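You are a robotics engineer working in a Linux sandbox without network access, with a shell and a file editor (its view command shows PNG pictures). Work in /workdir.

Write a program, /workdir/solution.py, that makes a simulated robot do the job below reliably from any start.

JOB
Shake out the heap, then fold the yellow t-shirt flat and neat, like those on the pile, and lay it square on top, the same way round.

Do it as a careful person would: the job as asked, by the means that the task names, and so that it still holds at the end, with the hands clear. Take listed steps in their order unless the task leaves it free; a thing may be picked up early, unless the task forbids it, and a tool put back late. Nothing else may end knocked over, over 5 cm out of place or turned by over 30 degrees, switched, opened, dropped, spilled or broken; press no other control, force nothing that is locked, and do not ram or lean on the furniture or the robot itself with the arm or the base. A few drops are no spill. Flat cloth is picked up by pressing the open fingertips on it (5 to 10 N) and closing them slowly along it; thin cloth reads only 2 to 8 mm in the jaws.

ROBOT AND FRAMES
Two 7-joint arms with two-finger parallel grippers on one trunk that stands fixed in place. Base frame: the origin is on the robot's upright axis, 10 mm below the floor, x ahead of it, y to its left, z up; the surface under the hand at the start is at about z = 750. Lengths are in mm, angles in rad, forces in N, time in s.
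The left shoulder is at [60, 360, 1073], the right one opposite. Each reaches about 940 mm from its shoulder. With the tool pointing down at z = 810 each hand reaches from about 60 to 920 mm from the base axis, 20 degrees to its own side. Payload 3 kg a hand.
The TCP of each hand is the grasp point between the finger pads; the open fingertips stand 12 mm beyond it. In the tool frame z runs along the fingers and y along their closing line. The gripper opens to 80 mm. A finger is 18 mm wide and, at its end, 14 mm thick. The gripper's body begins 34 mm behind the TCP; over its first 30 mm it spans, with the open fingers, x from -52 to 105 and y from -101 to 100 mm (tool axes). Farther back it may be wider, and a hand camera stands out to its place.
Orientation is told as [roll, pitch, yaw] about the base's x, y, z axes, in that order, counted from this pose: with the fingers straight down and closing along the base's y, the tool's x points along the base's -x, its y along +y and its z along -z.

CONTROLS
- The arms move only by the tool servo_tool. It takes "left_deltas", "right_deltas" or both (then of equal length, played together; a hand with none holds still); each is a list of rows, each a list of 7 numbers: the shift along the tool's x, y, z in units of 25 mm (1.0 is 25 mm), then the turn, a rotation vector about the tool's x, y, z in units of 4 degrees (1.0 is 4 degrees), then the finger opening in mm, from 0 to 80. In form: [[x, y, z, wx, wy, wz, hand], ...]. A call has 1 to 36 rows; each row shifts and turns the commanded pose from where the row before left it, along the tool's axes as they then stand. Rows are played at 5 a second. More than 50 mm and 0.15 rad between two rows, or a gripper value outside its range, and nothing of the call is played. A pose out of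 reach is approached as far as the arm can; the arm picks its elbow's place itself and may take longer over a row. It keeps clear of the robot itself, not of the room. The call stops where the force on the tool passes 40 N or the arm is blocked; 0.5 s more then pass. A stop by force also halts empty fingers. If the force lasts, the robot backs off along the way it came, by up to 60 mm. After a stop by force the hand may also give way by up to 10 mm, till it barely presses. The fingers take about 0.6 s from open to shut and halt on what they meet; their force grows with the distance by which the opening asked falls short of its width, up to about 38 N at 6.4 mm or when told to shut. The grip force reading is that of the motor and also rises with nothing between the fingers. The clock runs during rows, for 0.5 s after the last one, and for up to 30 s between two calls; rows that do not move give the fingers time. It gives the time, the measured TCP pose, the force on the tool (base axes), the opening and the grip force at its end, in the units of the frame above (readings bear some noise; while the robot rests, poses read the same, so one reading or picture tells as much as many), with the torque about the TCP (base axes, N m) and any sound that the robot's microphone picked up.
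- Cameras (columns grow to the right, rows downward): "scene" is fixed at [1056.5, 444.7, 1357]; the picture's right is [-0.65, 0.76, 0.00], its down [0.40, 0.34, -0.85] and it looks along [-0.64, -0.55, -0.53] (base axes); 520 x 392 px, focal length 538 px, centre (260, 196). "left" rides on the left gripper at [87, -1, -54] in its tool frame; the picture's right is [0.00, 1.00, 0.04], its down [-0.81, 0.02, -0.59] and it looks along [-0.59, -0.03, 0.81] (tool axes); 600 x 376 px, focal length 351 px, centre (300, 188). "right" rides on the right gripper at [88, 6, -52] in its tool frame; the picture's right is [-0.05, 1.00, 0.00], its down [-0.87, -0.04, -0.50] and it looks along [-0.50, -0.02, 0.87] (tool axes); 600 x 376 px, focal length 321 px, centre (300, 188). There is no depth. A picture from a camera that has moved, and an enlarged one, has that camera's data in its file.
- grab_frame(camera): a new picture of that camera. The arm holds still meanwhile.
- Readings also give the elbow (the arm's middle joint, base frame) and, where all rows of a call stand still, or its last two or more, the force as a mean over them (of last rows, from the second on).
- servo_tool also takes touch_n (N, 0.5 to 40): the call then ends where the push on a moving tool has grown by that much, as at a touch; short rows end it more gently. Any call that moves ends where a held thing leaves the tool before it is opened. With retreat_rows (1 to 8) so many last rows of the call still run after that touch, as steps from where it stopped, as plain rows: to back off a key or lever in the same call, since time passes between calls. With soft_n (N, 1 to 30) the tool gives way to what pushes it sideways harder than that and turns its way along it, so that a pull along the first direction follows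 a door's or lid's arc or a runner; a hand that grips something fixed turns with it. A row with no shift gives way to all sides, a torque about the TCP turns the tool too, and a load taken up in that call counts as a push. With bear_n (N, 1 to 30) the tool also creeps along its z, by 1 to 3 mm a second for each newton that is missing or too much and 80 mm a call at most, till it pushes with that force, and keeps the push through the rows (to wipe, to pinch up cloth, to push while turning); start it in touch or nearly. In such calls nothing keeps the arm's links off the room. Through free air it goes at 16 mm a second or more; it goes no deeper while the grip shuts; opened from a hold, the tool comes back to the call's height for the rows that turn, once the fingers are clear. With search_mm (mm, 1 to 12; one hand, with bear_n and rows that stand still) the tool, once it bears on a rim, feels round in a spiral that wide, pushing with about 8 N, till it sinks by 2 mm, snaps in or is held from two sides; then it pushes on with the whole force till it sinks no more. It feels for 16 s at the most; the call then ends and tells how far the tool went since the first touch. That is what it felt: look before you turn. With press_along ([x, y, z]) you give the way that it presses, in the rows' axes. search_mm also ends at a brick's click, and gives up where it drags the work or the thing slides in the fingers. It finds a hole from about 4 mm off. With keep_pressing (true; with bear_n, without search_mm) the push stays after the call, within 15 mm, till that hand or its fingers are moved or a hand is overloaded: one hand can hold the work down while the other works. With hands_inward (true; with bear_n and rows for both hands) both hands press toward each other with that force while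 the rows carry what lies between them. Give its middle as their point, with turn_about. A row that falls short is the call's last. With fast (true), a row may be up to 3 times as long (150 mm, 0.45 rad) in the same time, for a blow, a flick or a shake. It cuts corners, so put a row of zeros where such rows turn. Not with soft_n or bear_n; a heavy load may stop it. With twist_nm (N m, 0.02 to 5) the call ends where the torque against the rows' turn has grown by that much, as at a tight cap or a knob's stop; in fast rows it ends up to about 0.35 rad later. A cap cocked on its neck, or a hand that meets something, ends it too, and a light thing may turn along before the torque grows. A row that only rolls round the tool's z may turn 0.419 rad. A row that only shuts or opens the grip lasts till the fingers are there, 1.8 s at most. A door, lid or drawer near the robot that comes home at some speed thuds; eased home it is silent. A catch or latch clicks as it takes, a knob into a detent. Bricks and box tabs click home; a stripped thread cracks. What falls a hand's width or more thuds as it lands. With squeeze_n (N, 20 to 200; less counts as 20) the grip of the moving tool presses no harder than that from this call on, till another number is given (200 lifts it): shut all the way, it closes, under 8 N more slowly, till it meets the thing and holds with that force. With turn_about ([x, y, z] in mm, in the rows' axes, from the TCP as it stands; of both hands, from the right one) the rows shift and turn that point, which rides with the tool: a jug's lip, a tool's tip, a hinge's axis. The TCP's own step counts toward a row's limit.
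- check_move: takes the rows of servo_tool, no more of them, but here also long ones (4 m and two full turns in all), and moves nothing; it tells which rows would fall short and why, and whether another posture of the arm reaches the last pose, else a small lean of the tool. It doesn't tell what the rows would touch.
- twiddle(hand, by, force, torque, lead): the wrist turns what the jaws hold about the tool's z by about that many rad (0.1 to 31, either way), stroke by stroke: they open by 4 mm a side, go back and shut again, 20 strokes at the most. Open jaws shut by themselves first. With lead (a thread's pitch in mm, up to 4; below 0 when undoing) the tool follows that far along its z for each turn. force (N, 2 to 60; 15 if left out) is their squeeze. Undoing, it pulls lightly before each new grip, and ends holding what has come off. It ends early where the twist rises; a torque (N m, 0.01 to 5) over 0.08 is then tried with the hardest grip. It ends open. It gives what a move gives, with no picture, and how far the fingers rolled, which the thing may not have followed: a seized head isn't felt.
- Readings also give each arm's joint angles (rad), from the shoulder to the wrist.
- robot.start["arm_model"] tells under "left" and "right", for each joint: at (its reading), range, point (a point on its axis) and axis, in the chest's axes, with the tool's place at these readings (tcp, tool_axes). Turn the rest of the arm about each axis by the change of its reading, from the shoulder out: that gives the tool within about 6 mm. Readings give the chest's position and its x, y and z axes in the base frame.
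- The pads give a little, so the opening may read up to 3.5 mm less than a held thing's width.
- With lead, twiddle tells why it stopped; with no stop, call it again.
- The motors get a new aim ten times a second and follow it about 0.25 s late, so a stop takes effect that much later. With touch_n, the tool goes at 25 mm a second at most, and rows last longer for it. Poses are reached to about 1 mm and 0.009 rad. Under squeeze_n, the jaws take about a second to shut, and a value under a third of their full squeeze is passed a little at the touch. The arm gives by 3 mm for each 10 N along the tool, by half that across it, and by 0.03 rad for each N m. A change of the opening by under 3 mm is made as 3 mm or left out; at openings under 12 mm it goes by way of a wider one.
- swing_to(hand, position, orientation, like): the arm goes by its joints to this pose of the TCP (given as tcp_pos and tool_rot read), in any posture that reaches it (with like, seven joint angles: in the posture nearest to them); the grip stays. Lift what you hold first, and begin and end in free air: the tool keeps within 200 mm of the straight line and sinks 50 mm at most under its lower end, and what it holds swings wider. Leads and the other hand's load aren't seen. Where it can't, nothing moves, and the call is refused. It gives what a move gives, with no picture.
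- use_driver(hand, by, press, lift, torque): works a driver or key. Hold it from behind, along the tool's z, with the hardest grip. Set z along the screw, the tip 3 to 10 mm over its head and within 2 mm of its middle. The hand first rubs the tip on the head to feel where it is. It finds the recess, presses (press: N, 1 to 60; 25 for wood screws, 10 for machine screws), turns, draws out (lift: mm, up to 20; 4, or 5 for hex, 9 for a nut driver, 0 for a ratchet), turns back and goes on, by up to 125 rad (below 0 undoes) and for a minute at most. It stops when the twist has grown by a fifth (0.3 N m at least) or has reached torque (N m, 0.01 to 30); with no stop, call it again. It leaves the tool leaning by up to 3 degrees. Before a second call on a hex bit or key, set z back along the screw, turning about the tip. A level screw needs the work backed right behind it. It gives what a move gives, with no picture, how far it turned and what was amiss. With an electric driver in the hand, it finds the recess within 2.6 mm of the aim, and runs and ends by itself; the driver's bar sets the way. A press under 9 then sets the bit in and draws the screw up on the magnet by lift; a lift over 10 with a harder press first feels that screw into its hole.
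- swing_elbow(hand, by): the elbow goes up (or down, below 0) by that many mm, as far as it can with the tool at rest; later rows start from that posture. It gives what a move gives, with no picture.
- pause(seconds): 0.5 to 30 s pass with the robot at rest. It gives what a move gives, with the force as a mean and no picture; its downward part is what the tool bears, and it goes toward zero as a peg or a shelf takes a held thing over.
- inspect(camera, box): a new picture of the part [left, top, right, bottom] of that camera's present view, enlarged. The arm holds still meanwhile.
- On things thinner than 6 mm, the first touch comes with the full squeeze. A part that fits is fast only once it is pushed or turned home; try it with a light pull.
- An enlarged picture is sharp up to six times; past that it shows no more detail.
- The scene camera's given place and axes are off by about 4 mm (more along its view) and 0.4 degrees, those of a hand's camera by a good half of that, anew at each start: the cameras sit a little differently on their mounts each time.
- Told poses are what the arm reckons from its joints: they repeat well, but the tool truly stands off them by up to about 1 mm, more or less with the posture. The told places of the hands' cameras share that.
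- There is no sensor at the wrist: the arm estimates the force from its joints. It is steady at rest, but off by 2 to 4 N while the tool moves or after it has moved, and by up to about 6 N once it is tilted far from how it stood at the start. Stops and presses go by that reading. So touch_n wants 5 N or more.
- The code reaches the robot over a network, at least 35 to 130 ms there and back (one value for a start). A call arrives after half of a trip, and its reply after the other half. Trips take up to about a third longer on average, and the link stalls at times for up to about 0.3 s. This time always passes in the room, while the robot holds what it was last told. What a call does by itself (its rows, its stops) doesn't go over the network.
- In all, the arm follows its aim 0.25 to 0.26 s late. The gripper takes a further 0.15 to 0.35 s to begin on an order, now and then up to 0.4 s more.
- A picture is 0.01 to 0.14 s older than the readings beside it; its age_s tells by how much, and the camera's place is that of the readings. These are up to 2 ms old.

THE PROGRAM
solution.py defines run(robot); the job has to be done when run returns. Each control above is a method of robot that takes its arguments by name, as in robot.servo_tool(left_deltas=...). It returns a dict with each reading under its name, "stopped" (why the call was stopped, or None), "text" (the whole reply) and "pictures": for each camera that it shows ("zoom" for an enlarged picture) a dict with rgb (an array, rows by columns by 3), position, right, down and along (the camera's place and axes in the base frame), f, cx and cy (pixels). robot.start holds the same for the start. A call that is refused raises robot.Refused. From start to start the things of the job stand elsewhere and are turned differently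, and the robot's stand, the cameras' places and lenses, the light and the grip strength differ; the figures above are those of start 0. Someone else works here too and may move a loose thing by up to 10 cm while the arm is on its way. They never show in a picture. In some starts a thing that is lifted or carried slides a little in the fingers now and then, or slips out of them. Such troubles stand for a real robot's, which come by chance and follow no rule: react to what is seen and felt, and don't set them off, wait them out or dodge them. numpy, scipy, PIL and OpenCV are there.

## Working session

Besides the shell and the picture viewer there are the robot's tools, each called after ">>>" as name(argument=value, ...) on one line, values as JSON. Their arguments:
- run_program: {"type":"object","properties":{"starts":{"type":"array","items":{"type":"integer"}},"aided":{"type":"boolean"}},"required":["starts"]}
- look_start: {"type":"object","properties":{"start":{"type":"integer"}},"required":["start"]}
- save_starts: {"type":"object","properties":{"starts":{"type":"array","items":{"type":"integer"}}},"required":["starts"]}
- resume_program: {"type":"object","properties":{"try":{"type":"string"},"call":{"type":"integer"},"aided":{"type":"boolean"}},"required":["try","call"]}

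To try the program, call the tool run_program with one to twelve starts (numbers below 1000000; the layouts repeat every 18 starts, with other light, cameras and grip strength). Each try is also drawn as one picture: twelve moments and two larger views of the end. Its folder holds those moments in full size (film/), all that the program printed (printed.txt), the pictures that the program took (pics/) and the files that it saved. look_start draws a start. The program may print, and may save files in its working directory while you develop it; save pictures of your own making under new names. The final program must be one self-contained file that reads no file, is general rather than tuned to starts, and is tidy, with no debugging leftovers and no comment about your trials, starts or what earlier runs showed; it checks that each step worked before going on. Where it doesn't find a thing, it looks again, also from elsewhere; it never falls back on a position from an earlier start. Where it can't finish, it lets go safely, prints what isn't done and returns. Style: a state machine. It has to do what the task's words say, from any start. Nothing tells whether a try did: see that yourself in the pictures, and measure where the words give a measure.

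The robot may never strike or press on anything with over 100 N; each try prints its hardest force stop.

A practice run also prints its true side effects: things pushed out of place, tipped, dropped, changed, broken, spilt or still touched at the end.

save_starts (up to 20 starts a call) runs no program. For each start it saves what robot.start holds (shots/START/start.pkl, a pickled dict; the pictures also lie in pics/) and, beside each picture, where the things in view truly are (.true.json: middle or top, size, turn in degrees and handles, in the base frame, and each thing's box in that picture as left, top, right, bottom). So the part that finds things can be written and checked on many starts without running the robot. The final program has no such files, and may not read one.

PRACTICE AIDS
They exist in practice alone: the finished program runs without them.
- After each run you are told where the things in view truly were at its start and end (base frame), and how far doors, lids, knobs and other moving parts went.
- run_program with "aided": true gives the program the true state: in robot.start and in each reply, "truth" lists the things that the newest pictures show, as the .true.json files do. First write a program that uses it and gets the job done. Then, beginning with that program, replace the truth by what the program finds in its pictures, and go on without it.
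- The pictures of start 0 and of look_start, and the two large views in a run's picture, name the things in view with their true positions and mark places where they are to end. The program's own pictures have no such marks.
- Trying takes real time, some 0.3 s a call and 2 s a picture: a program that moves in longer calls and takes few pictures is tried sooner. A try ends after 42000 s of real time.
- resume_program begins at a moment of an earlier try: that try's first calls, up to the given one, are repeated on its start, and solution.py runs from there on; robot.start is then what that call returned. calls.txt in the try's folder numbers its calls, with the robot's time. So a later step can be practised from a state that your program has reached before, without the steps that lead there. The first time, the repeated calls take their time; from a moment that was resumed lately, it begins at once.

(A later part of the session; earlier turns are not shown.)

```bash
cd /workdir && cat src/d_job.py; cat dev/build.sh; cat dev/var.py
```

```text
ROBOT_SHOULDER = {hand: np.array([60.0, SIDE[hand] * 360.0]) for hand in HANDS}
CLOTH = 2.5
PILE_RIM, PILE_TOP = 36, 44
TRIES = 4
K = dict(T=142, bite=21, taut=6, cuff_bite=20, slack_far=12, second=9, over=-4, half_bite=30, half_end=42, lean=15, stop=None,
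         side_open=26, side_path=((14, 5), (28, 12), (36, 50)), near_way=0.45, half_open=36, half_path=((15, 10), (35, 16), (45, 55)),
         mode="collar", carry_bite=55, spread=0, pile_open=50, pile_path=((8, 6), (30, 35), (40, 70)), pile_end=26, inset=28)


class Job:
    """The states of the job. Each looks first, acts if need be, and returns the state that comes next."""

    def __init__(self, robot):
        self.arms = Arms(robot)
        self.tries = Counter()
        self.table = 745.0
        self.size = np.ones(2)
        self.colours = self.place = self.pile = self.pile_size = None
        self.shirt = self.mask = None

    def attempt(self, what):
        """Count a try at something; tells how many went before."""
        self.tries[what] += 1
        if self.tries[what] > TRIES:
            raise Trouble(f"{TRIES} tries to {what} failed")
        return self.tries[what] - 1

    # Looking

    def view(self, hand):
        return View(self.arms.picture(hand), self.arms.pose(hand), self.arms.opening(hand))

    def survey(self, middle):
        """Look down on this spot with both hands."""
        self.arms.part(self.table + 170)
        self.arms.unwind()
        self.arms.go({hand: self.arms.camera_pose(hand, np.r_[middle + [0, 140 * side], self.table + 450],
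                                                  np.r_[middle + [-25, 20 * side], self.table], np.pi)
                      for hand, side in SIDE.items()}, jaws=80)
        return {hand: self.view(hand) for hand in HANDS}

    def park_right(self):
        self.arms.go({"right": pose((480, -380), self.table + 280, np.pi / 2)})

    def close_up(self, middle, height=340):
        """Look straight down on this spot with the left hand."""
        self.park_right()
        self.arms.unwind()
        self.arms.go({"left": self.arms.camera_pose("left", np.r_[middle, self.table + height],
                                                    np.r_[middle - [15, 0], self.table], np.pi)}, jaws=80)
        return self.view("left")

    def side_view(self, spot, distance, height):
        """Look at this spot from the right while the left hand is busy."""
        eye = np.array([min(spot[0] - 40, 590), spot[1] - distance, self.table + height])
        try:
            self.arms.go({"right": self.arms.camera_pose("right", eye, np.r_[spot, self.table + 60], np.pi / 2)},
                         jaws=80)
            return self.view("right")
        finally:
            self.park_right()

    def see_cloth(self):
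        """Map the shirt anew if it has been touched since the last look."""
        if self.mask is None:
            mask = cloth_mask(self.survey(self.shirt.at(165, 0)), self.colours, self.table + 5)
            if area(mask) < 8000:
                raise Trouble("the shirt is not where it should be")
            self.mask = mask

    def locate_shirt(self, open_sides):
        """Fit the shirt's frame to its collar, hem and open sides; tells how far it strays from its shape."""
        lines = [[COLLAR_TIP, (-1, 30), (0, 0)], [(HEM_CORNER[0], 0), (HEM_CORNER[0], 55)]]
        sides = [[(0, 70), (22, 108)], [(180, HEM_CORNER[1]), HEM_CORNER, (HEM_CORNER[0], 60)]]
        points = np.vstack([along_line(line) * [1, side] for side in (1, -1)
                            for line in lines + sides * (side in open_sides)])
        relaxed = self.size * [0.975, 0.995]
        (_, cuff), (hem, _) = extent(MAP_XY[self.mask], self.shirt)
        moved = Frame(self.shirt.at(hem - HEM_CORNER[0] * relaxed[0], cuff + CUFF_TOP[1] - 10), self.shirt.angle)
        self.shirt, size, misses = min((fit_outline(self.mask, guess, points, relaxed, (150, 2000))
                                        for guess in (self.shirt, moved)), key=lambda found: found[2].mean())
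        return max(np.percentile(misses, 90), HEM_CORNER[0] * (0.95 * self.size[0] - size[0]))

    def see_pile(self, middle):
        z = self.table + PILE_RIM
        for height in (340, 430, 380, 470):
            view = self.close_up(middle, height)
            spot = spot_pile({"left": view}, z, distance_from(middle) < 260)
            if spot is not None:
                middle = spot
                found = measure_pile(view, middle, z)
                if found and np.linalg.norm(found[0].origin - view.eye[:2]) < 50:
                    self.pile, self.pile_size = found
                    return
        raise Trouble("the pile cannot be made out")

    def see_packet(self, expected, z):
        """The folded shirt's frame, size and overhang, where it lies on something of height z."""
        self.mask = cloth_mask({"left": self.close_up(expected.origin)}, self.colours, z + 15, 5)
        return fit_rectangle(hull(self.mask), expected.angle)

    def confirm_cloth(self, grips):
        """Make sure from just above the grips that the cloth's edge is still where it was seen."""
        depth, wrong = depth_in(self.mask), []
        for hand, grip in grips.items():
            share, seen = self.colours[hand].share(self.view(hand), grip[2] - 8)
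            seen &= distance_from(grip[:2]) < 85
            wrong += [share[seen & (depth < -14)] > 0.55, share[seen & (depth > 12) & (depth < 35)] < 0.3]
        print("## confirm", [(w.size, round(float(w.mean()), 2)) for w in wrong])
        if any(cells.size > 100 and cells.mean() > 0.6 for cells in wrong):
            raise Trouble("the shirt has moved")

    def confirm_hem_lifted(self, spot):
        share, seen = self.colours["right"].share(self.side_view(spot, 370, 260), self.table + 8)
        lying = area((share > 0.55) & seen & (distance_from(spot) < 22))
        print("## hem lying", lying)
        if lying > 900:
            raise Trouble("the hem was not gripped along with the collar")

    def track_pile(self):
        """Look at the pile under the hanging shirt, and follow it if it has been moved."""
        z = self.table + PILE_RIM
        for distance, height in ((400, 400), (460, 340)):
            view = self.side_view(self.pile.origin, distance, height)
            spot = spot_pile({"right": view}, z, distance_from(self.pile.origin) < 260)
            found = None if spot is None else measure_pile(view, spot, z)
            if found and np.abs(found[1] - self.pile_size).max() < 25:
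                print("## pile off", (found[0].origin - self.pile.origin).round())
                if np.linalg.norm(found[0].origin - self.pile.origin) > 15 or found[0].down @ self.pile.down < 0.98:
                    self.pile = found[0]
                    print("## pile ADOPTED")
                return
        print("## pile UNSEEN")

    # Planning and gripping

    def choose_place(self, corner):
        """Where to spread the shirt, collar away from the robot: on the table, clear of the pile, in reach."""
        outline = along_line(OUTLINE * self.size, 25.0)

        def cost(p):
            place = Frame(p[:2], np.pi + p[2] / 300)
            points = place.at(*outline.T)
            lacks = [*2 * ([8, 10] - corner.local(points).min(axis=0)),
                     2 * (self.pile_size / 2 + 55 - np.abs(self.pile.local(points))).min(axis=1).max(),
                     425 - points[:, 0].min()]
            lacks += [np.linalg.norm(place.at(s, side * t) - ROBOT_SHOULDER[hand]) - 760
                      for hand, side in SIDE.items() for s, t in ((-10, 150), (110, -50))]
            return np.sum(np.maximum(lacks, 0) ** 2) + 0.01 * (p[1] ** 2 + p[2] ** 2) + 0.1 * p[0]

        p = optimize.minimize(cost, [780.0, 0.0, 0.0], method="Powell").x
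        return Frame(p[:2], np.pi + p[2] / 300)

    def take(self, grips, width, force=7):
        """Pinch the cloth; the grips' heights count from flat cloth on the table."""
        grips = {hand: shifted(grip, z=self.table + CLOTH + FINGERTIP) for hand, grip in grips.items()}
        self.arms.enter({hand: shifted(grip, z=55) for hand, grip in grips.items()}, width)
        self.confirm_cloth(grips)
        self.mask = None
        self.arms.pinch(grips, width, force)

    def fold_side(self, side):
        """Turn a sleeve and the side below it over onto the back."""
        shirt, second = self.shirt, side < 0
        bite = K["cuff_bite"] + 3 * self.attempt(f"fold the {HANDS[second]} side in")
        width = bite + 12
        far, near = HANDS[::side]
        crease = self.pile_size[1] / 2 - 3
        hem = reach_of(self.mask, shirt, 0, side * 100, 70)[1]
        holds = {far: (92, 84, 0, K["slack_far"], 12 + 5 * second), near: (hem - 21, hem - 21, rad(22), 5, 11)}
        grips, routes = {}, {}
        for hand, (s, s_end, lean, slack, rise) in holds.items():
            edge = (side * reach_of(self.mask, shirt, 1, s, 6)).max()
            if edge < crease + 30:
                continue
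            t = edge - bite + width / 2
            radius = (t - (2 * crease - edge + bite + slack + K["second"] * second)) / 2
            yaw = shirt.yaw - SIDE[hand] * np.pi
            grips[hand] = pose(shirt.at(s, side * t), 6 * lean, yaw, shirt.down * lean)
            routes[hand] = [pose(shirt.at(s + (s_end - s) * part, side * (t - across)),
                                 self.table + 16 + 6 * lean + up + rise * part, yaw, shirt.down * lean)
                            for part, across, up in arch(radius, 11)]
        if not grips:
            raise Trouble("the side does not lie flat")
        self.take(grips, width)
        self.arms.carry(routes)
        self.arms.stroke_off({hand: -side * shirt.left * (K["near_way"] if hand == near else 1) for hand in grips}, K["side_open"], K["side_path"])
        self.arms.go({near: shifted(self.arms.pose(near), shirt.down * 30, 25)})

    # States

    def find(self):
        """Find the shirt, the table's height and the pile."""
        for middle in ([600, 20], [500, -100], [500, 140], [720, 0]):
            shirt, contrast = search_shirt(self.survey(np.array(middle, float)), self.table)
            if contrast > 0.06:
                break
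        else:
            raise Trouble("no yellow t-shirt is in sight")
        self.arms.part(0)
        self.arms.go({"left": pose(shirt.at(230, 60), self.table + 50, -np.pi / 2)}, jaws=40)
        self.table = self.arms.feel_down("left", 70) - CLOTH
        self.arms.go({"left": shifted(self.arms.pose("left"), z=70)})
        views = self.survey(shirt.at(140, 0))
        self.shirt, _ = search_shirt(views, self.table)
        self.colours = {hand: ClothColour(view, self.shirt, self.table) for hand, view in views.items()}
        corner = find_table(views, self.shirt, self.table)
        middle = spot_pile(views, self.table + PILE_RIM, (corner.local(MAP_XY) > -5).all(axis=-1))
        self.see_pile(self.shirt.at(150, 380) if middle is None else middle)
        self.place = self.choose_place(corner)
        return self.shake

    def shake(self):
        """Lift the shirt by its shoulders, shake it out and spread it face down."""
        bite = K["bite"] + 3 * self.attempt("shake the shirt out")
        views = self.survey(self.shirt.at(140, 0))
        self.mask = cloth_mask(views, self.colours, self.table + CLOTH)
        shirt, size, misses = fit_outline(self.mask, search_shirt(views, self.table)[0], along_line(OUTLINE), (1, 1))
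        if np.percentile(misses, 70) > 15:
            raise Trouble("the shirt's shoulders cannot be made out")
        self.shirt, self.size, width = shirt, np.clip(size, 0.9, 1.1), bite + 12
        t = K["T"] * size[1]
        s = np.interp(K["T"], *np.transpose([COLLAR_TIP, CUFF_TOP])[::-1]) * size[0] + bite - 2
        hang = HEM_CORNER[0] * self.size[0] - s

        def route(frame, *stations):
            return {hand: [pose(frame.at(s + along, side * (t + K["taut"])), self.table + z, frame.yaw - side * np.pi / 2)
                           for along, z in stations] for hand, side in SIDE.items()}

        self.take({hand: pose(shirt.at(s - width / 2, side * t), 0.5, shirt.yaw - side * np.pi / 2,
                              -shirt.down * rad(2)) for hand, side in SIDE.items()}, width)
        self.arms.carry(route(shirt, (70, hang + 105)), 45.0)
        self.arms.carry(route(shirt, *[(70, hang + z) for z in (165, 95, 165, 95, 95)]), 100.0)
        self.arms.carry(route(self.place, (hang + 66, hang + 66), (hang + 54, hang + 44), (hang + 41, hang + 21),
                              (60, 60), (30, 41), (0, 22)))
        self.shirt = self.place
        self.arms.stroke_off({hand: -self.place.down for hand in HANDS}, 24, ((20, 1), (38, 3), (46, 50)))
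        return self.smooth

    def smooth(self):
        """Brush the collar out if it has flopped onto the back."""
        self.see_cloth()
        stray = self.locate_shirt((1, -1))
        print("## stray", round(stray, 1))
        if stray < 12 + 4 * self.tries["smooth the shirt"]:
            return self.fold_left
        clearance = 5 - self.attempt("smooth the shirt")
        shirt = self.shirt
        neck = reach_of(self.mask, shirt, 0, 0)[1] - 335 * self.size[0]
        route = [pose(shirt.at(neck + s, 0), self.table + CLOTH + FINGERTIP + 2 + clearance + up,
                      shirt.yaw - np.pi, shirt.down * rad(20))
                 for s, up in ((135, 50), (130, 0), (20, 0), (0, 10), (0, 60))]
        self.mask = None
        self.park_right()
        self.arms.enter({"left": route[0]}, 80)
        self.arms.follow({"left": route}, 20.0)
        return self.smooth

    def fold_left(self):
        """Fold the left side in."""
        self.see_cloth()
        if self.locate_shirt((-1,) if self.tries["fold the left side in"] else (1, -1)) > 30:
            raise Trouble("the shirt does not lie spread out")
        if extent(MAP_XY[self.mask], self.shirt)[1][1] < self.pile_size[1] / 2 + 27:
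            return self.fold_right
        self.fold_side(1)
        return self.fold_left

    def fold_right(self):
        """Fold the right side in."""
        self.see_cloth()
        _, size, overhang = fit_rectangle(self.mask, self.shirt.angle)
        if size[1] < self.pile_size[1] + 27 and overhang < 27:
            return self.fold_half
        if self.tries["fold the right side in"]:
            self.locate_shirt(())
        self.fold_side(-1)
        return self.fold_right

    def fold_half(self):
        """Turn the collar end over onto the hem, so that the chest lies on top."""
        self.see_cloth()
        strip, size, _ = fit_rectangle(hull(self.mask), self.shirt.angle)
        if size[0] < self.pile_size[0] + 50:
            return self.stack
        if size[0] < 0.8 * HEM_CORNER[0] * self.size[0]:
            raise Trouble("the collar end lies crumpled")
        bite = K["half_bite"] + 2 * self.attempt("fold the shirt in half")
        width = bite + 14
        strip, _, _ = fit_rectangle(self.mask, self.shirt.angle)
        self.shirt = shirt = Frame(strip.at(reach_of(self.mask, strip, 0, 0)[0], 0), strip.angle)
        length = np.median([reach_of(self.mask, shirt, 0, t)[1] for t in (-50, 0, 50)])
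        s, middle = bite - width / 2, reach_of(self.mask, shirt, 1, 35).mean()
        grips, routes = {}, {}
        for hand, side in SIDE.items():
            yaw, out = shirt.yaw - side * np.pi / 2, side * shirt.left
            grips[hand] = pose(shirt.at(s, middle + side * 58), 4.5, yaw, out * rad(23.5) - shirt.down * rad(3))
            routes[hand] = [pose(shirt.at(s + across, middle * (1 - part) + side * 57.5),
                                 self.table + 20 + up + (K["half_end"] - 20) * part, yaw, out * rad(24 - 4 * part))
                            for part, across, up in arch((length + K["over"]) / 2 - bite, 14)]
        self.take(grips, width)
        self.arms.carry(routes)
        self.arms.stroke_off({hand: shirt.down for hand in HANDS}, K["half_open"], K["half_path"])
        return self.fold_half

    def stack(self):
        """Carry the packet by its collar and hem, and lay it on the pile, fold first."""
        arms, again = self.arms, self.attempt("carry the shirt to the pile")
        self.see_cloth()
        expected = Frame(MAP_XY[hull(self.mask)].mean(axis=0), self.shirt.angle + np.pi)
        self.see_pile(self.pile.origin)
        packet, size, overhang = self.see_packet(expected, self.table)
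        self.packet = packet
        if np.abs(size - self.pile_size).max() > 45 or overhang > 45:
            raise Trouble("the shirt is not folded like those on the pile")
        fold, neck, mode = size[0] / 2, reach_of(self.mask, packet, 0, 0)[0], K["mode"]
        by, bite = (-1 if mode == "collar" else 1), K["carry_bite"] + 4 * again
        width, tilt, end = min(bite + 17, 80), 5, (size[0] + self.pile_size[0]) / 4
        if mode == "collar":
            s, last, hang = neck + bite - width / 2, 0.55 * bite - end, fold - neck - bite + 18
        elif mode == "fold":
            s, last, hang = fold - bite + width / 2, end - 0.55 * bite, size[0] - bite + 18
        else:
            width, tilt = bite, 0
            s = last = fold - 70
            hang = s - width / 2 + fold + 18
        _report(self, "packet")
        yaw = packet.yaw - np.pi / 2
        arms.go({"left": pose(packet.at(s, 120), self.table + 250, yaw)})
        arms.unwind()
        self.take({"left": pose(packet.at(s, 0), 6 + 6 * (tilt == 0), yaw, by * packet.down * rad(tilt))}, width, 9)
        arms.carry({"left": [pose(packet.at(s - by * hang * (1 - np.cos(a)) * 0.8, 0), self.table + 20 + hang * np.sin(a), yaw)
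                             for a in np.linspace(0.3, 1.35, 5)]}, 30.0)
        arms.carry({"left": [shifted(arms.pose("left"), z=90)]}, 30.0)
        top = self.table + PILE_TOP
        arms.carry({"left": [pose(self.pile.origin, top + hang + 130, wrap(self.pile.angle) - np.pi / 2)]}, 35.0)
        self.track_pile()
        pile = self.pile
        yaw, lean = wrap(pile.angle) - np.pi / 2, by * pile.down * rad(K["lean"] * (tilt > 0))
        first = last - by * (hang + 20)
        route = [pose(pile.at(first + (last - first) * np.sin(a), 0), top + K["pile_end"] + (hang + 10 - K["pile_end"]) * np.cos(a), yaw, lean)
                 for a in np.linspace(0.1, np.pi / 2, 8)]
        arms.carry({"left": [shifted(route[0], z=45)] + route}, 35.0)
        if mode == "centre":
            if K["spread"]:
                arms.go({"left": shifted(route[-1], z=-6)})
                arms.press(["left"], [0, 0, 0, 0, width / 3, 2 * width / 3, width], K["spread"])
            arms.stroke_off({"left": by * pile.down}, min(width + 10, 80), ((0, 1), (0, 50), (0, 160)))
        else:
            arms.stroke_off({"left": by * pile.down}, K["pile_open"], K["pile_path"] + ((40, 160),))
        return self.check

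    def check(self):
        """See that the shirt lies square on the pile."""
        self.side_view(self.pile.origin, 330, 200)
        packet, size, overhang = self.see_packet(self.pile, self.table + PILE_TOP)
        off = np.abs(np.abs(self.pile.local(packet.corners(size))) - self.pile_size / 2).max()
        if max(off, np.abs(size - self.pile_size).max()) > 25 or overhang > 15:
            print(f"Not done: the shirt is on the pile, but not square: its edges are up to {off:.0f} mm "
                  f"off those of the pile, and cloth sticks out by {overhang:.0f} mm.")
        else:
            print(f"Done: the shirt measures {size[0]:.0f} x {size[1]:.0f} mm and lies within {off:.0f} mm "
                  "of the pile's edges.")
        return None


def run(robot):
    job = Job(robot)
    state, setbacks = job.find, Counter()
    while state:
        try:
            state = state()
        except (Trouble, robot.Refused) as trouble:
            job.arms.put_back()
            job.mask = None
            setbacks[state] += 1
            if setbacks[state] >= TRIES:
                print(f"Not done: the shirt is not folded on the pile. This step failed: {state.__doc__} ({trouble})")
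                return
#!/bin/bash
cd /workdir
if [ "$1" = final ]; then cat src/*.py > solution.py; else cat src/*.py dev/ids.py dev/dbg.py dev/var.py dev/tail.py > solution.py; fi
python3 -c "import ast;ast.parse(open('solution.py').read());exec(open('solution.py').read())" && wc -l solution.py
F=dict(mode="fold",carry_bite=48,lean=5,over=2);C=dict(mode="centre",carry_bite=66,over=2)
VARIANTS={"all":dict(),
3:dict(C), 4:dict(), 101:dict(F), 137:dict(C,spread=4), 8:dict(), 1:dict(F,lean=0), 5:dict(), 119:dict(F),
2:dict(C,spread=4), 6:dict(C,carry_bite=54), 7:dict(F), 15:dict()}
```

```bash
cd /workdir && dev/res.sh 016 packet check; cat dev/res.sh; cat dev/dbg.py; cat dev/tail.py; cat dev/tops.py
```

```text
== packet
1 rect 0,0 0.0 size 166,158 over 7 | neck -82,-13,4 own -60,-25,11 -56,32,11 -33,-27,18 -7,-67,8 top 43
2 rect 0,0 0.0 size 167,168 over 10 | neck -62,1,37 own -55,-44,13 -57,20,11 -22,-29,11 48,-28,6 top 55
3 rect 0,0 0.0 size 164,157 over 4 | neck -78,10,1 own -64,-24,9 -54,31,8 -9,-19,16 29,2,5 top 35
4 rect 0,0 0.0 size 168,158 over 7 | neck -70,-15,4 own -53,-27,11 -52,29,8 -6,-25,17 -21,-45,9 top 36
5 rect 0,0 0.0 size 162,157 over 3 | neck -74,1,14 own -74,-27,18 -64,33,12 -23,-13,13 19,-12,4 top 41
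6 rect 0,0 0.0 size 159,150 over 8 | neck -73,-1,15 own -52,-12,15 -52,24,11 -18,-39,19 -20,41,12 top 46
7 rect 0,0 0.0 size 168,159 over 6 | neck -76,-12,7 own -62,-20,11 -57,38,10 -22,-30,25 -24,-12,6 top 40
8 rect 0,0 0.0 size 169,153 over 2 | neck -74,11,7 own -55,-17,9 -52,22,11 -14,-31,14 -17,16,15 top 41
15 rect 0,0 0.0 size 158,158 over 6 | neck -74,4,24 own -69,-20,13 -62,34,10 -28,-36,15 -18,21,5 top 47
101 rect 0,0 0.0 size 170,153 over 4 | neck -82,-2,2 own -58,-26,10 -50,30,8 -16,-16,16 -30,31,8 top 28
119 rect 0,0 0.0 size 152,149 over 3 | neck -43,-5,34 own -64,-18,8 -64,26,10 -19,-37,24 -15,-33,8 top 50
119 rect 0,0 0.0 size 152,148 over 3 | neck -42,-4,34 own -64,-16,8 -64,28,10 -19,-36,24 -15,-32,8 top 50
119 rect 0,0 0.0 size 152,148 over 3 | neck -42,-5,34 own -64,-17,8 -64,27,10 -19,-36,24 -15,-32,8 top 50
119 rect 0,0 0.0 size 152,148 over 3 | neck -42,-5,34 own -64,-17,8 -64,27,10 -19,-36,24 -15,-32,8 top 50
137 rect 0,0 0.0 size 169,148 over 7 | neck -79,3,4 own -51,-6,9 -55,26,10 -14,-39,14 -37,22,7 top 37
== check
1 rect 10,0 1.0 size 185,161 over 24 | neck -58,-9,47 own -36,-16,58 -29,30,50 -19,-24,69 22,-57,50 top 84
2 rect -18,3 3.3 size 146,161 over 6 | neck -70,2,42 own -60,-27,60 -47,12,46 -17,-26,49 13,-29,43 top 87
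3 rect -14,-2 6.1 size 126,154 over 6 | neck -65,-2,50 own -54,-21,59 -47,20,54 -3,-28,64 14,-1,65 top 95
4 rect -9,-1 0.4 size 169,150 over 21 | neck -68,-11,54 own -72,-23,65 -62,40,47 -33,-32,68 -46,-51,54 top 83
5 rect -18,-3 -0.4 size 167,163 over 4 | neck -69,2,62 own -93,-23,61 -83,39,67 -43,-17,58 -4,-11,50 top 86
6 rect -30,2 -1.0 size 106,153 over 10 | neck -69,3,52 own -59,3,54 -17,44,46 -28,-35,89 -17,46,67 top 103
7 rect 7,-10 3.3 size 168,156 over 4 | neck -64,-22,53 own -47,-18,58 -57,49,57 -16,-36,71 -11,-15,59 top 88
8 rect -19,0 -1.0 size 163,153 over 2 | neck -71,10,51 own -76,-17,71 -74,22,65 -45,-37,64 -42,19,58 top 83
15 rect -21,-1 -3.7 size 176,165 over 6 | neck -91,6,69 own -81,-14,67 -78,39,65 -49,-37,64 -34,26,54 top 89
101 rect 10,-4 2.8 size 170,149 over 3 | neck -68,-8,48 own -28,-21,48 -11,33,48 -4,-18,74 -10,29,56 top 84
137 rect -23,-3 0.3 size 161,154 over 5 | neck -67,6,55 own -35,-3,47 -41,19,50 -6,-44,61 -16,27,45 top 90
#!/bin/bash
# usage: res.sh RUN stage...
cd /workdir; r=$1; shift
for st in "$@"; do echo "== $st"; for d in $(ls -d runs/${r}_* | sort -V); do grep -h "^## $st" $d/log.txt | sed "s/^## [a-z_]* t=[0-9.]* table [0-9.]* F \[[-0-9, ]*\] [-0-9.]*/${d##*start}/; s/corners.*top/top/; s/, /,/g; s/\],\[/ /g; s/ open.*//; s/[][]//g" | cut -c1-200; done; done

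import time as _time, pickle as _pickle
_print = print
def print(*a, **k):
    with open("log.txt", "a") as f: _print(*a, file=f, **k)
class Spy:
    def __init__(s, robot):
        s.r = robot; s.start = robot.start; s.Refused = robot.Refused; s.n = 0; s.truth = {}; s.t0 = _time.time(); s.see(robot.start); s.state = robot.start
        global SPY; SPY = s
    def see(s, rep):
        for t in rep.get("truth", []): s.truth[t["name"]] = t
    def __getattr__(s, name):
        def call(**kw):
            import sys
            f = sys._getframe(1); names = []
            while f and f.f_code.co_name != "run": names.append(f.f_code.co_name); f = f.f_back
            tag = "/".join(n for n in names[::-1] if n not in ("play", "follow", "go", "picture", "<dictcomp>", "<listcomp>", "work", "g"))
            t = _time.time(); rep = getattr(s.r, name)(**kw); s.n += 1; s.see(rep)
            notes = [l for l in rep.get("text", "").split("\n") if not l.startswith(("time_s", "left_", "right_", "chest", "left joints", "right joints", "pictures"))]
            line = f"[{s.n}] {tag} {name if name != 'servo_tool' else ''} t={rep.get('time_s')} r{_time.time()-t:.0f}"
            if "left_tcp_pos" in rep:
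                s.state = rep
                for h in HANDS:
                    if h + "_deltas" in kw or kw.get("hand") == h:
                        line += f" | {h[0]} {np.round(rep[h+'_tcp_pos']).astype(int).tolist()} Fz{rep[h+'_force'][2]:.0f} o{rep[h+'_opening']} g{rep[h+'_grip_force']:.0f} q" + ",".join("%.1f" % q for q in rep[h + '_joint angles'])
            if name == "grab_frame":
                p = dict(rep["pictures"][kw["camera"]]); p["truth"] = dict(s.truth); p["tag"] = tag
                p["readings"] = {k: v for k, v in s.state.items() if k.startswith(("left_", "right_"))}
                p["rgb"] = cv2.imencode(".png", p["rgb"])[1]
                _pickle.dump(p, open(f"p{s.n:03d}_{kw['camera']}.pkl", "wb")); notes = []
            print(line, ("NOTE " + " ".join(notes)[:420]) if notes else "")
            return rep
        return call

def _r(v): return np.round(np.asarray(v, float)).astype(int).tolist()
def _report(job, name):
    y = SPY.truth.get("yellow t-shirt"); F = job.shirt
    if name == "packet": F = job.packet
    if job.mask is None and name in ("shake", "smooth", "fold_left", "fold_right", "fold_half"): return
    if name in ("check", "stack"): F = job.pile
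    if F is None: return
    s = f"## {name} t={SPY.state['time_s']} table {job.table:.1f} F {_r(F.origin)} {np.degrees(F.angle):.1f}"
    if name == "find" and job.place is not None: s += f" size {job.size.round(3)} pile {_r(job.pile.origin)} {np.degrees(job.pile.angle):.1f} {_r(job.pile_size)} place {_r(job.place.origin)} {np.degrees(job.place.angle):.1f}"
    if name in ("shake", "smooth"): s += f" offplace {_r(job.place.local(F.origin))} {np.degrees(F.angle-job.place.angle):.1f}"
    try:
        if name in ("fold_left", "fold_right"): s += " edges " + str([_r(reach_of(job.mask, F, 1, k)) for k in (25, 100, 170, 240, 315)])
        if name in ("packet", "check"):
            R, sz, ov = fit_rectangle(hull(job.mask), F.angle); s += f" rect {_r(F.local(R.origin))} {np.degrees(R.angle-F.angle):.1f} size {_r(sz)} over {ov:.0f}"
    except Exception as e: s += " ?" + repr(e)
    if y:
        L = lambda p: _r([*F.local(np.array(p[:2])), p[2] - job.table])
        s += f" | neck {L(y['neck'])} own {[L(p) for p in y['own_corners']]} corners {[L(p) for p in y['corners']]} top {y['top_z']-job.table:.0f} open {y.get('lies_open')}"
    print(s)
def _wrap(name):
    f = getattr(Job, name)
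    def g(self, *a):
        d = {k: v for k, v in self.__dict__.items() if k != "arms"}
        open(f"state_{name}_{SPY.n}.bin", "wb").write(_zlib.compress(_pickle.dumps((_enc(d), name, SID, self.arms.jaws, self.arms.mounts, SPY.truth, {k: v for k, v in self.arms.readings.items() if k.startswith(("left_", "right_", "time"))}))))
        if K.get("stop") == name: return None
        try: return f(self, *a)
        except (Trouble, SPY.Refused) as e: print("!! TROUBLE", name, e); _print("TROUBLE", name, str(e)[:100]); raise
        finally: _report(self, name)
    g.__name__ = name; g.__doc__ = f.__doc__; setattr(Job, name, g)
for _n in ("find", "shake", "smooth", "fold_left", "fold_right", "fold_half", "stack", "check"): _wrap(_n)
import zlib as _zlib, base64 as _b64
def _enc(v):
    if isinstance(v, (Frame, ClothColour)): return ("@", type(v).__name__, v.__dict__)
    if type(v) is dict: return {k: _enc(x) for k, x in v.items()}
    return v
def _dec(v):
    if type(v) is tuple and len(v) == 3 and isinstance(v[0], str) and v[0] == "@":
        o = object.__new__(globals()[v[1]]); o.__dict__.update(v[2]); return o
    if type(v) is dict: return {k: _dec(x) for k, x in v.items()}
    return v
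_run = run
def run(robot):
    global SID
    t = _time.time()
    if "RESUME" in globals():
        rd = robot.pause(seconds=0.5)
        S = [_pickle.loads(_zlib.decompress(_b64.b64decode(b))) for b in RESUME]
        d, name, SID, jaws, mounts, truth, _ = min(S, key=lambda s: sum(np.linalg.norm(np.subtract(s[6][h + "_tcp_pos"], rd[h + "_tcp_pos"])) for h in HANDS))
        spy = Spy(robot); spy.truth.update(truth); spy.state = rd
        def init(self, robot): self.robot, self.readings, self.jaws, self.mounts = robot, rd, jaws, mounts
        Arms.__init__ = init
        def find(self):
            self.__dict__.update(_dec(d)); return getattr(self, name)
        Job.find = find
    else:
        SID = start_id(robot); spy = Spy(robot)
    K.update(VARIANTS.get("all", {})); K.update(VARIANTS.get(SID, {})); print("## variant", VARIANTS.get("all"), VARIANTS.get(SID))
    _run(spy); _print("wall", round(_time.time() - t))
# usage: tops.py RUN px stage[:hand]...   ortho crops of the last picture of each stage
import sys,os,glob,pickle,cv2,numpy as np
sys.path.insert(0,'dev')
ds=sorted(glob.glob(f'runs/{sys.argv[1]}_*'),key=lambda d:(int(''.join(c for c in d.split('start')[1].split('_')[0] if c.isdigit())),d))
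if os.environ.get("S"): ds=[d for d in ds if d.split("start")[1].split('_')[0] in os.environ["S"].split()]
H=int(sys.argv[2]);rows=[]
SZ={'find':(400,470,3),'shake':(400,460,4),'smooth':(400,460,4),'fold_left':(400,340,6),'fold_right':(400,230,8),'fold_half':(250,240,20),'check':(250,240,62),'stack':(250,240,36)}
for d in ds:
    P=[(f,pickle.load(open(f,'rb'))) for f in sorted(glob.glob(d+'/p*.pkl'))];row=[]
    for st in sys.argv[3:]:
        st,_,h=st.partition(':');h,_,k=h.partition(':');raw=st.endswith('!');st=st.rstrip('!')
        c=[p for f,p in P if p['tag'].split('/')[0]==st and f.endswith((h or 'left')+'.pkl')]
        L,W,z=SZ.get(st,(250,240,20));res=L/H;w=int(W/res) if not raw else H*600//376
        try: p=c[int(k or -1)]
        except IndexError: row.append(np.zeros((H,w,3),'uint8'));continue
        im=cv2.imdecode(p['rgb'],1)[:,:,::-1].copy()
        if raw: o=cv2.resize(im,(w,H),interpolation=cv2.INTER_AREA)
        else:
            T=p['truth'];zt=p.get('table') or T['linen board']['foot_top_z'][0]
            if 'yellow t-shirt' in T and st not in('check','stack'):
                y=T['yellow t-shirt'];ctr=np.array(y['centre'][:2])+[-12*(L>300),-20*(st=='fold_left')]
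            else: ctr=(p['position']+p['along']*(zt-p['position'][2])/p['along'][2])[:2]+([15,0] if st in('check','stack') else [25,(-20 if h!='right' else 20)-55*(st=='fold_left')])
            A,B=np.meshgrid((H/2-np.arange(H))*res,(w/2-np.arange(w))*res,indexing='ij')
            Q=np.stack([ctr[0]+A,ctr[1]+B,np.full_like(A,zt+z)],-1)-p['position'];dd=np.maximum(Q@p['along'],1)
            o=cv2.remap(im,(p['cx']-.5+p['f']*(Q@p['right'])/dd).astype('f'),(p['cy']-.5+p['f']*(Q@p['down'])/dd).astype('f'),cv2.INTER_CUBIC)
        o=np.clip(o*(235/max(np.percentile(o.max(-1),97),1)),0,255).astype('uint8');row.append(o)
    r=np.ascontiguousarray(np.hstack(row));cv2.putText(r,d.split('start')[1],(3,16),0,.55,(255,0,0),2);rows.append(np.pad(r,((0,2),(0,4),(0,0))))
cols=max(1,min(len(rows),int(os.environ.get('W',1700))//rows[0].shape[1]))
while len(rows)%cols: rows.append(rows[0]*0)
cv2.imwrite('pics/sheet.png',np.vstack([np.hstack(rows[k:k+cols]) for k in range(0,len(rows),cols)]))
```

```bash
cd /workdir && W=2000 python3 dev/tops.py 016 240 stack:left:1 'check!:right' check:left; grep -H "## pile\|## confirm\|Done\|Not done" runs/016_*/printed.txt | cut -c1-200 | grep -v confirm
```

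```text
(no output)
```

View /workdir/pics/sheet.png

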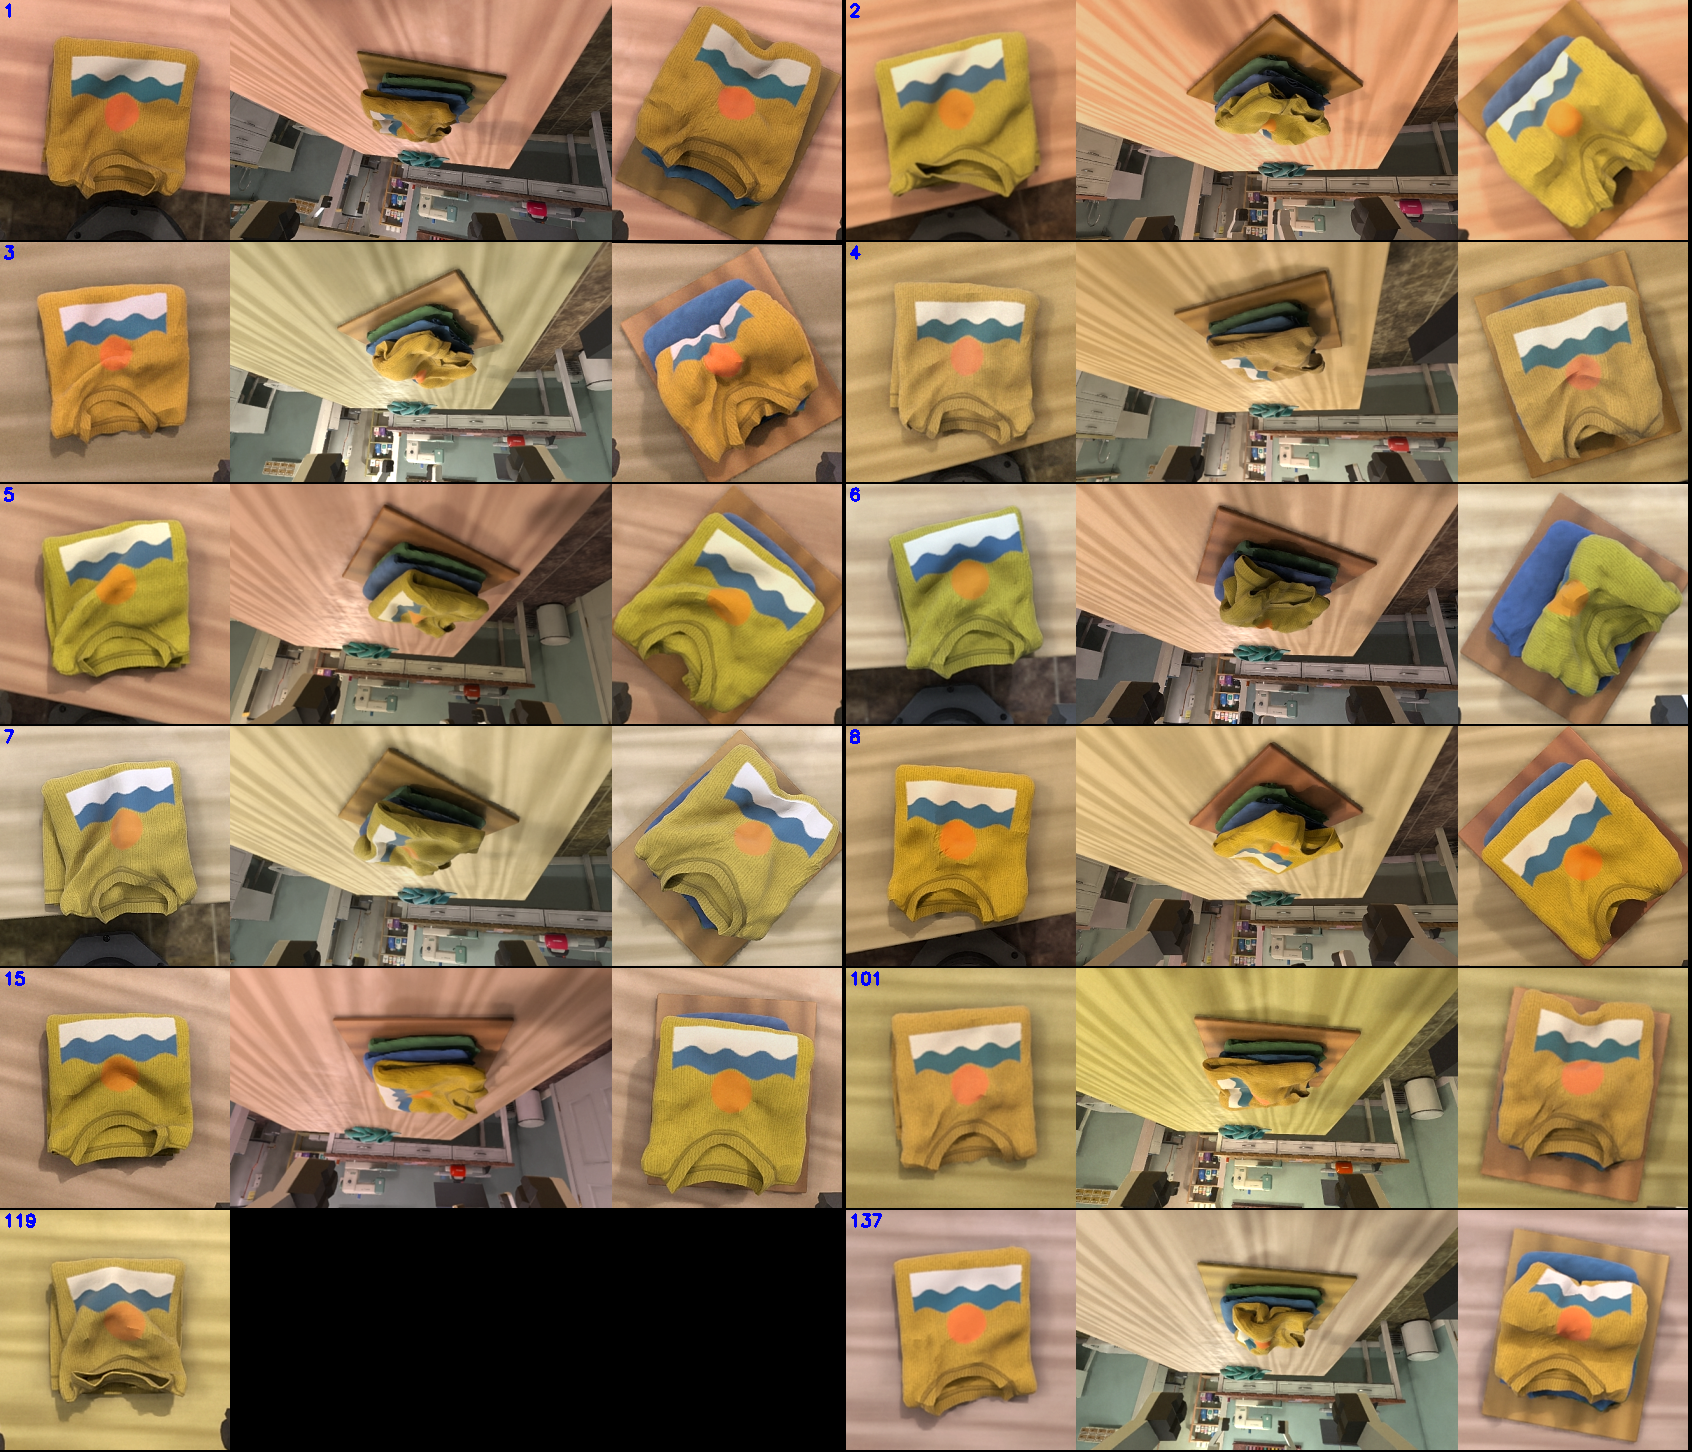

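```bash
cd /workdir && grep -H "## pile\|Done\|Not done\|TROUBLE" runs/016_*/log.txt | sed 's/runs.016_//; s/.log.txt//' | cut -c1-200; ls runs/016_start1/ | head -50
```

```text
start1:## pile off [3. 4.]
start1:Not done: the shirt is on the pile, but not square: its edges are up to 19 mm off those of the pile, and cloth sticks out by 24 mm.
start101:## pile off [3. 6.]
start101:Done: the shirt measures 170 x 149 mm and lies within 14 mm of the pile's edges.
start119:!! TROUBLE stack the shirt has moved
start119:!! TROUBLE stack the shirt has moved
start119:!! TROUBLE stack the shirt has moved
start119:!! TROUBLE stack the shirt has moved
start119:Not done: the shirt is not folded on the pile. This step failed: Carry the packet by its collar and hem, and lay it on the pile, fold first. (the shirt has moved)
start137:## pile off [2. 6.]
start137:Not done: the shirt is on the pile, but not square: its edges are up to 26 mm off those of the pile, and cloth sticks out by 5 mm.
start15:## pile off [2. 2.]
start15:Not done: the shirt is on the pile, but not square: its edges are up to 29 mm off those of the pile, and cloth sticks out by 6 mm.
start2:## pile off [-1. -3.]
start2:Not done: the shirt is on the pile, but not square: its edges are up to 36 mm off those of the pile, and cloth sticks out by 6 mm.
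start3:## pile off [-0.  4.]
start3:Not done: the shirt is on the pile, but not square: its edges are up to 44 mm off those of the pile, and cloth sticks out by 6 mm.
start4:## pile off [ 3. -2.]
start4:Not done: the shirt is on the pile, but not square: its edges are up to 10 mm off those of the pile, and cloth sticks out by 21 mm.
start5:## pile off [4. 1.]
start5:Done: the shirt measures 167 x 163 mm and lies within 21 mm of the pile's edges.
start6:## pile off [7. 1.]
start6:## pile ADOPTED
start6:Not done: the shirt is on the pile, but not square: its edges are up to 62 mm off those of the pile, and cloth sticks out by 10 mm.
start7:## pile off [8. 6.]
start7:Done: the shirt measures 168 x 156 mm and lies within 16 mm of the pile's edges.
start8:## pile off [-4.  6.]
start8:Done: the shirt measures 163 x 153 mm and lies within 22 mm of the pile's edges.
calls.txt
film
film.png
log.txt
p003_left.pkl
p004_right.pkl
p012_left.pkl
p013_right.pkl
p016_left.pkl
p019_left.pkl
p020_right.pkl
p022_left.pkl
p023_right.pkl
p032_left.pkl
p033_right.pkl
p035_left.pkl
p036_right.pkl
p044_left.pkl
p045_right.pkl
p047_right.pkl
p048_left.pkl
p056_left.pkl
p057_right.pkl
p059_left.pkl
p060_right.pkl
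p068_left.pkl
p069_right.pkl
p072_left.pkl
p075_left.pkl
p078_left.pkl
p085_right.pkl
p090_right.pkl
p094_left.pkl
pics
printed.txt
solution.py
state_check_88.bin
state_find_0.bin
state_fold_half_57.bin
state_fold_half_64.bin
state_fold_left_33.bin
state_fold_left_41.bin
state_fold_right_45.bin
state_fold_right_53.bin
state_shake_16.bin
state_smooth_29.bin
state_stack_69.bin
```

```bash
cd /workdir && grep -h "^## find\|^## stack\|^## check" runs/016_start6/log.txt | cut -c1-160; echo; for d in $(ls -d runs/016_* | sort -V); do echo ${d##*start} $(grep -h "^## confirm" $d/log.txt | sed 's/## confirm //; s/([0-9]*, //g; s/)//g; s/, /,/g; s/0\.0\b/0/g'); done; echo; for d in $(ls -d runs/016_* | sort -V); do echo ${d##*start} $(grep -h "NOTE" $d/log.txt | sed 's/ t=.*NOTE//' | cut -c1-170 | grep -v feel_down | head -5); done | cut -c1-500; cat dev/land.py; cat dev/t3.py
```

```text
## find t=20.2 table 749.3 F [523, 14] 356.0 size [1. 1.] pile [644, 403] -31.7 [169, 157] place [795, -13] 184.0 | neck [4, -2, 3] own [[348, -132, 4], [346, 1
## stack t=151.2 table 749.3 F [651, 403] 57.2 | neck [-69, 3, 52] own [[-59, 3, 54], [-17, 44, 46], [-29, -34, 89], [-17, 46, 67]] corners [[28, -64, 57], [16,
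## check t=160.9 table 749.3 F [651, 403] 57.2 rect [-30, 2] -1.0 size [106, 153] over 10 | neck [-69, 3, 52] own [[-59, 3, 54], [-17, 44, 46], [-28, -35, 89], 

1 [0,0,0,0] [0,0,0,0] [0,0,0,0] [0,0,0,0.02] [0,0.41]
2 [0,0,0,0] [0,0,0,0] [0,0,0,0] [0,0.11,0,0.11] [0.02,0.01]
3 [0,0,0,0] [0,0,0,0] [0,0,0,0] [0,0.01,0,0] [nan,0.33]
4 [0,0.01,0,0] [0,0.07,0,0] [0,0.02,0,0] [0.08,0.56,0.03,0.35] [0,0.07]
5 [0,0,0,0] [0,0,0,0] [0,0,0,0] [0,0.06,0,0.01] [0.03,0]
6 [0,0,0,0] [0,0,0,0] [0,0,0,0] [0,0.04,0,0] [0,0]
7 [0,0,0,0] [0,0,0,0] [0.01,0,0,0] [0,0.03,0,0] [0,0.24]
8 [0,0,0,0] [0,0,0,0] [0,0,0,0] [0,0,0,0] [0,0]
15 [0,0,0,0] [0,0,0,0] [0,0,0,0] [0,0,0,0] [0,0.01]
101 [0,0,0,0] [0,0.02,0,0] [0,0,0,0] [0,0.27,0,0.26] [0,0.48]
119 [0,0,0,0] [0,0,0,0] [0,0,0,0] [0,0.24,0,0.11] [0,0.68] [0,0.65] [0,0.67] [0,0.63]
137 [0,0,0,0] [0,0,0,0] [0,0,0,0] [0,0,0,0] [0,0.39]

1
2
3
4
5
6
7
8
15
101
119
137
import sys,re,glob,numpy as np
sys.path.insert(0,'dev')
ds=sorted(glob.glob(f'runs/{sys.argv[1]}_*'),key=lambda d:int(d.split('start')[1]))
for d in ds:
    L=open(d+'/log.txt').read().split('\n')
    st=[l for l in L if l.startswith('## stack')]
    if not st: continue
    m=re.search(r'table ([\d.]+) F \[(-?\d+), (-?\d+)\] (-?[\d.]+)',st[0]);zt=float(m[1]);o=np.array([float(m[2]),float(m[3])]);a=np.radians(float(m[4]))
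    dn=np.array([np.cos(a),np.sin(a)]);y=(a+np.pi/2)%np.pi;lf=np.array([np.cos(y),np.sin(y)])
    c=[l for l in L if re.search(r'\] stack/(lay/)?carry',l)]
    if not c: continue
    p=np.array(eval(re.search(r'l (\[.*?\])',c[-1])[1]))
    print(d.split('start')[1],L[0][11:90],'ang',m[4],'tcp',np.round([(p[:2]-o)@dn,(p[:2]-o)@lf,p[2]-zt]),re.search(r' o[\d.]+ g\d+',c[-1])[0],'\n    ',st[0].split('|')[1])
from off import *
import re
ims=[]
for d in rundirs(sys.argv[1]):
    L=open(d+'/log.txt').read()
    m=re.search(r'## stack.*table ([\d.]+) F \[(-?\d+), (-?\d+)\] (-?[\d.]+)',L)
    if not m: continue
    zt=float(m[1]);o=np.array([float(m[2]),float(m[3])])
    for n in re.findall(r'\[(\d+)\] stack/(?:peek|[a-z_]*pile/side_view)/view',L)[:1]:
        h,v=lv(f'{d}/p{int(n):03d}_right.pkl');z=zt+36
        spot=spot_pile({h:v},z,distance_from(o)<260)
        f=measure_pile(v,o if spot is None else spot,z)
        print(d,None if spot is None else (spot-o).round(), f and ((f[0].origin-o).round(),round(np.degrees(wrap(f[0].angle-rad(float(m[4])))),1),f[1].round()))
        if d.endswith(('t7','t5')): ims.append(v.picture['rgb'][:,:,::-1])
    if d.endswith('t7'):
        for n in re.findall(r'\[(\d+)\] stack/confirm_hem_lifted/side_view/view',L)[:2]: ims.append(lv(f'{d}/p{int(n):03d}_right.pkl')[1].picture['rgb'][:,:,::-1])
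if ims: cv2.imwrite('pics/a.png',cv2.resize(np.hstack(ims)[::-1],None,fx=.75,fy=.75))
```

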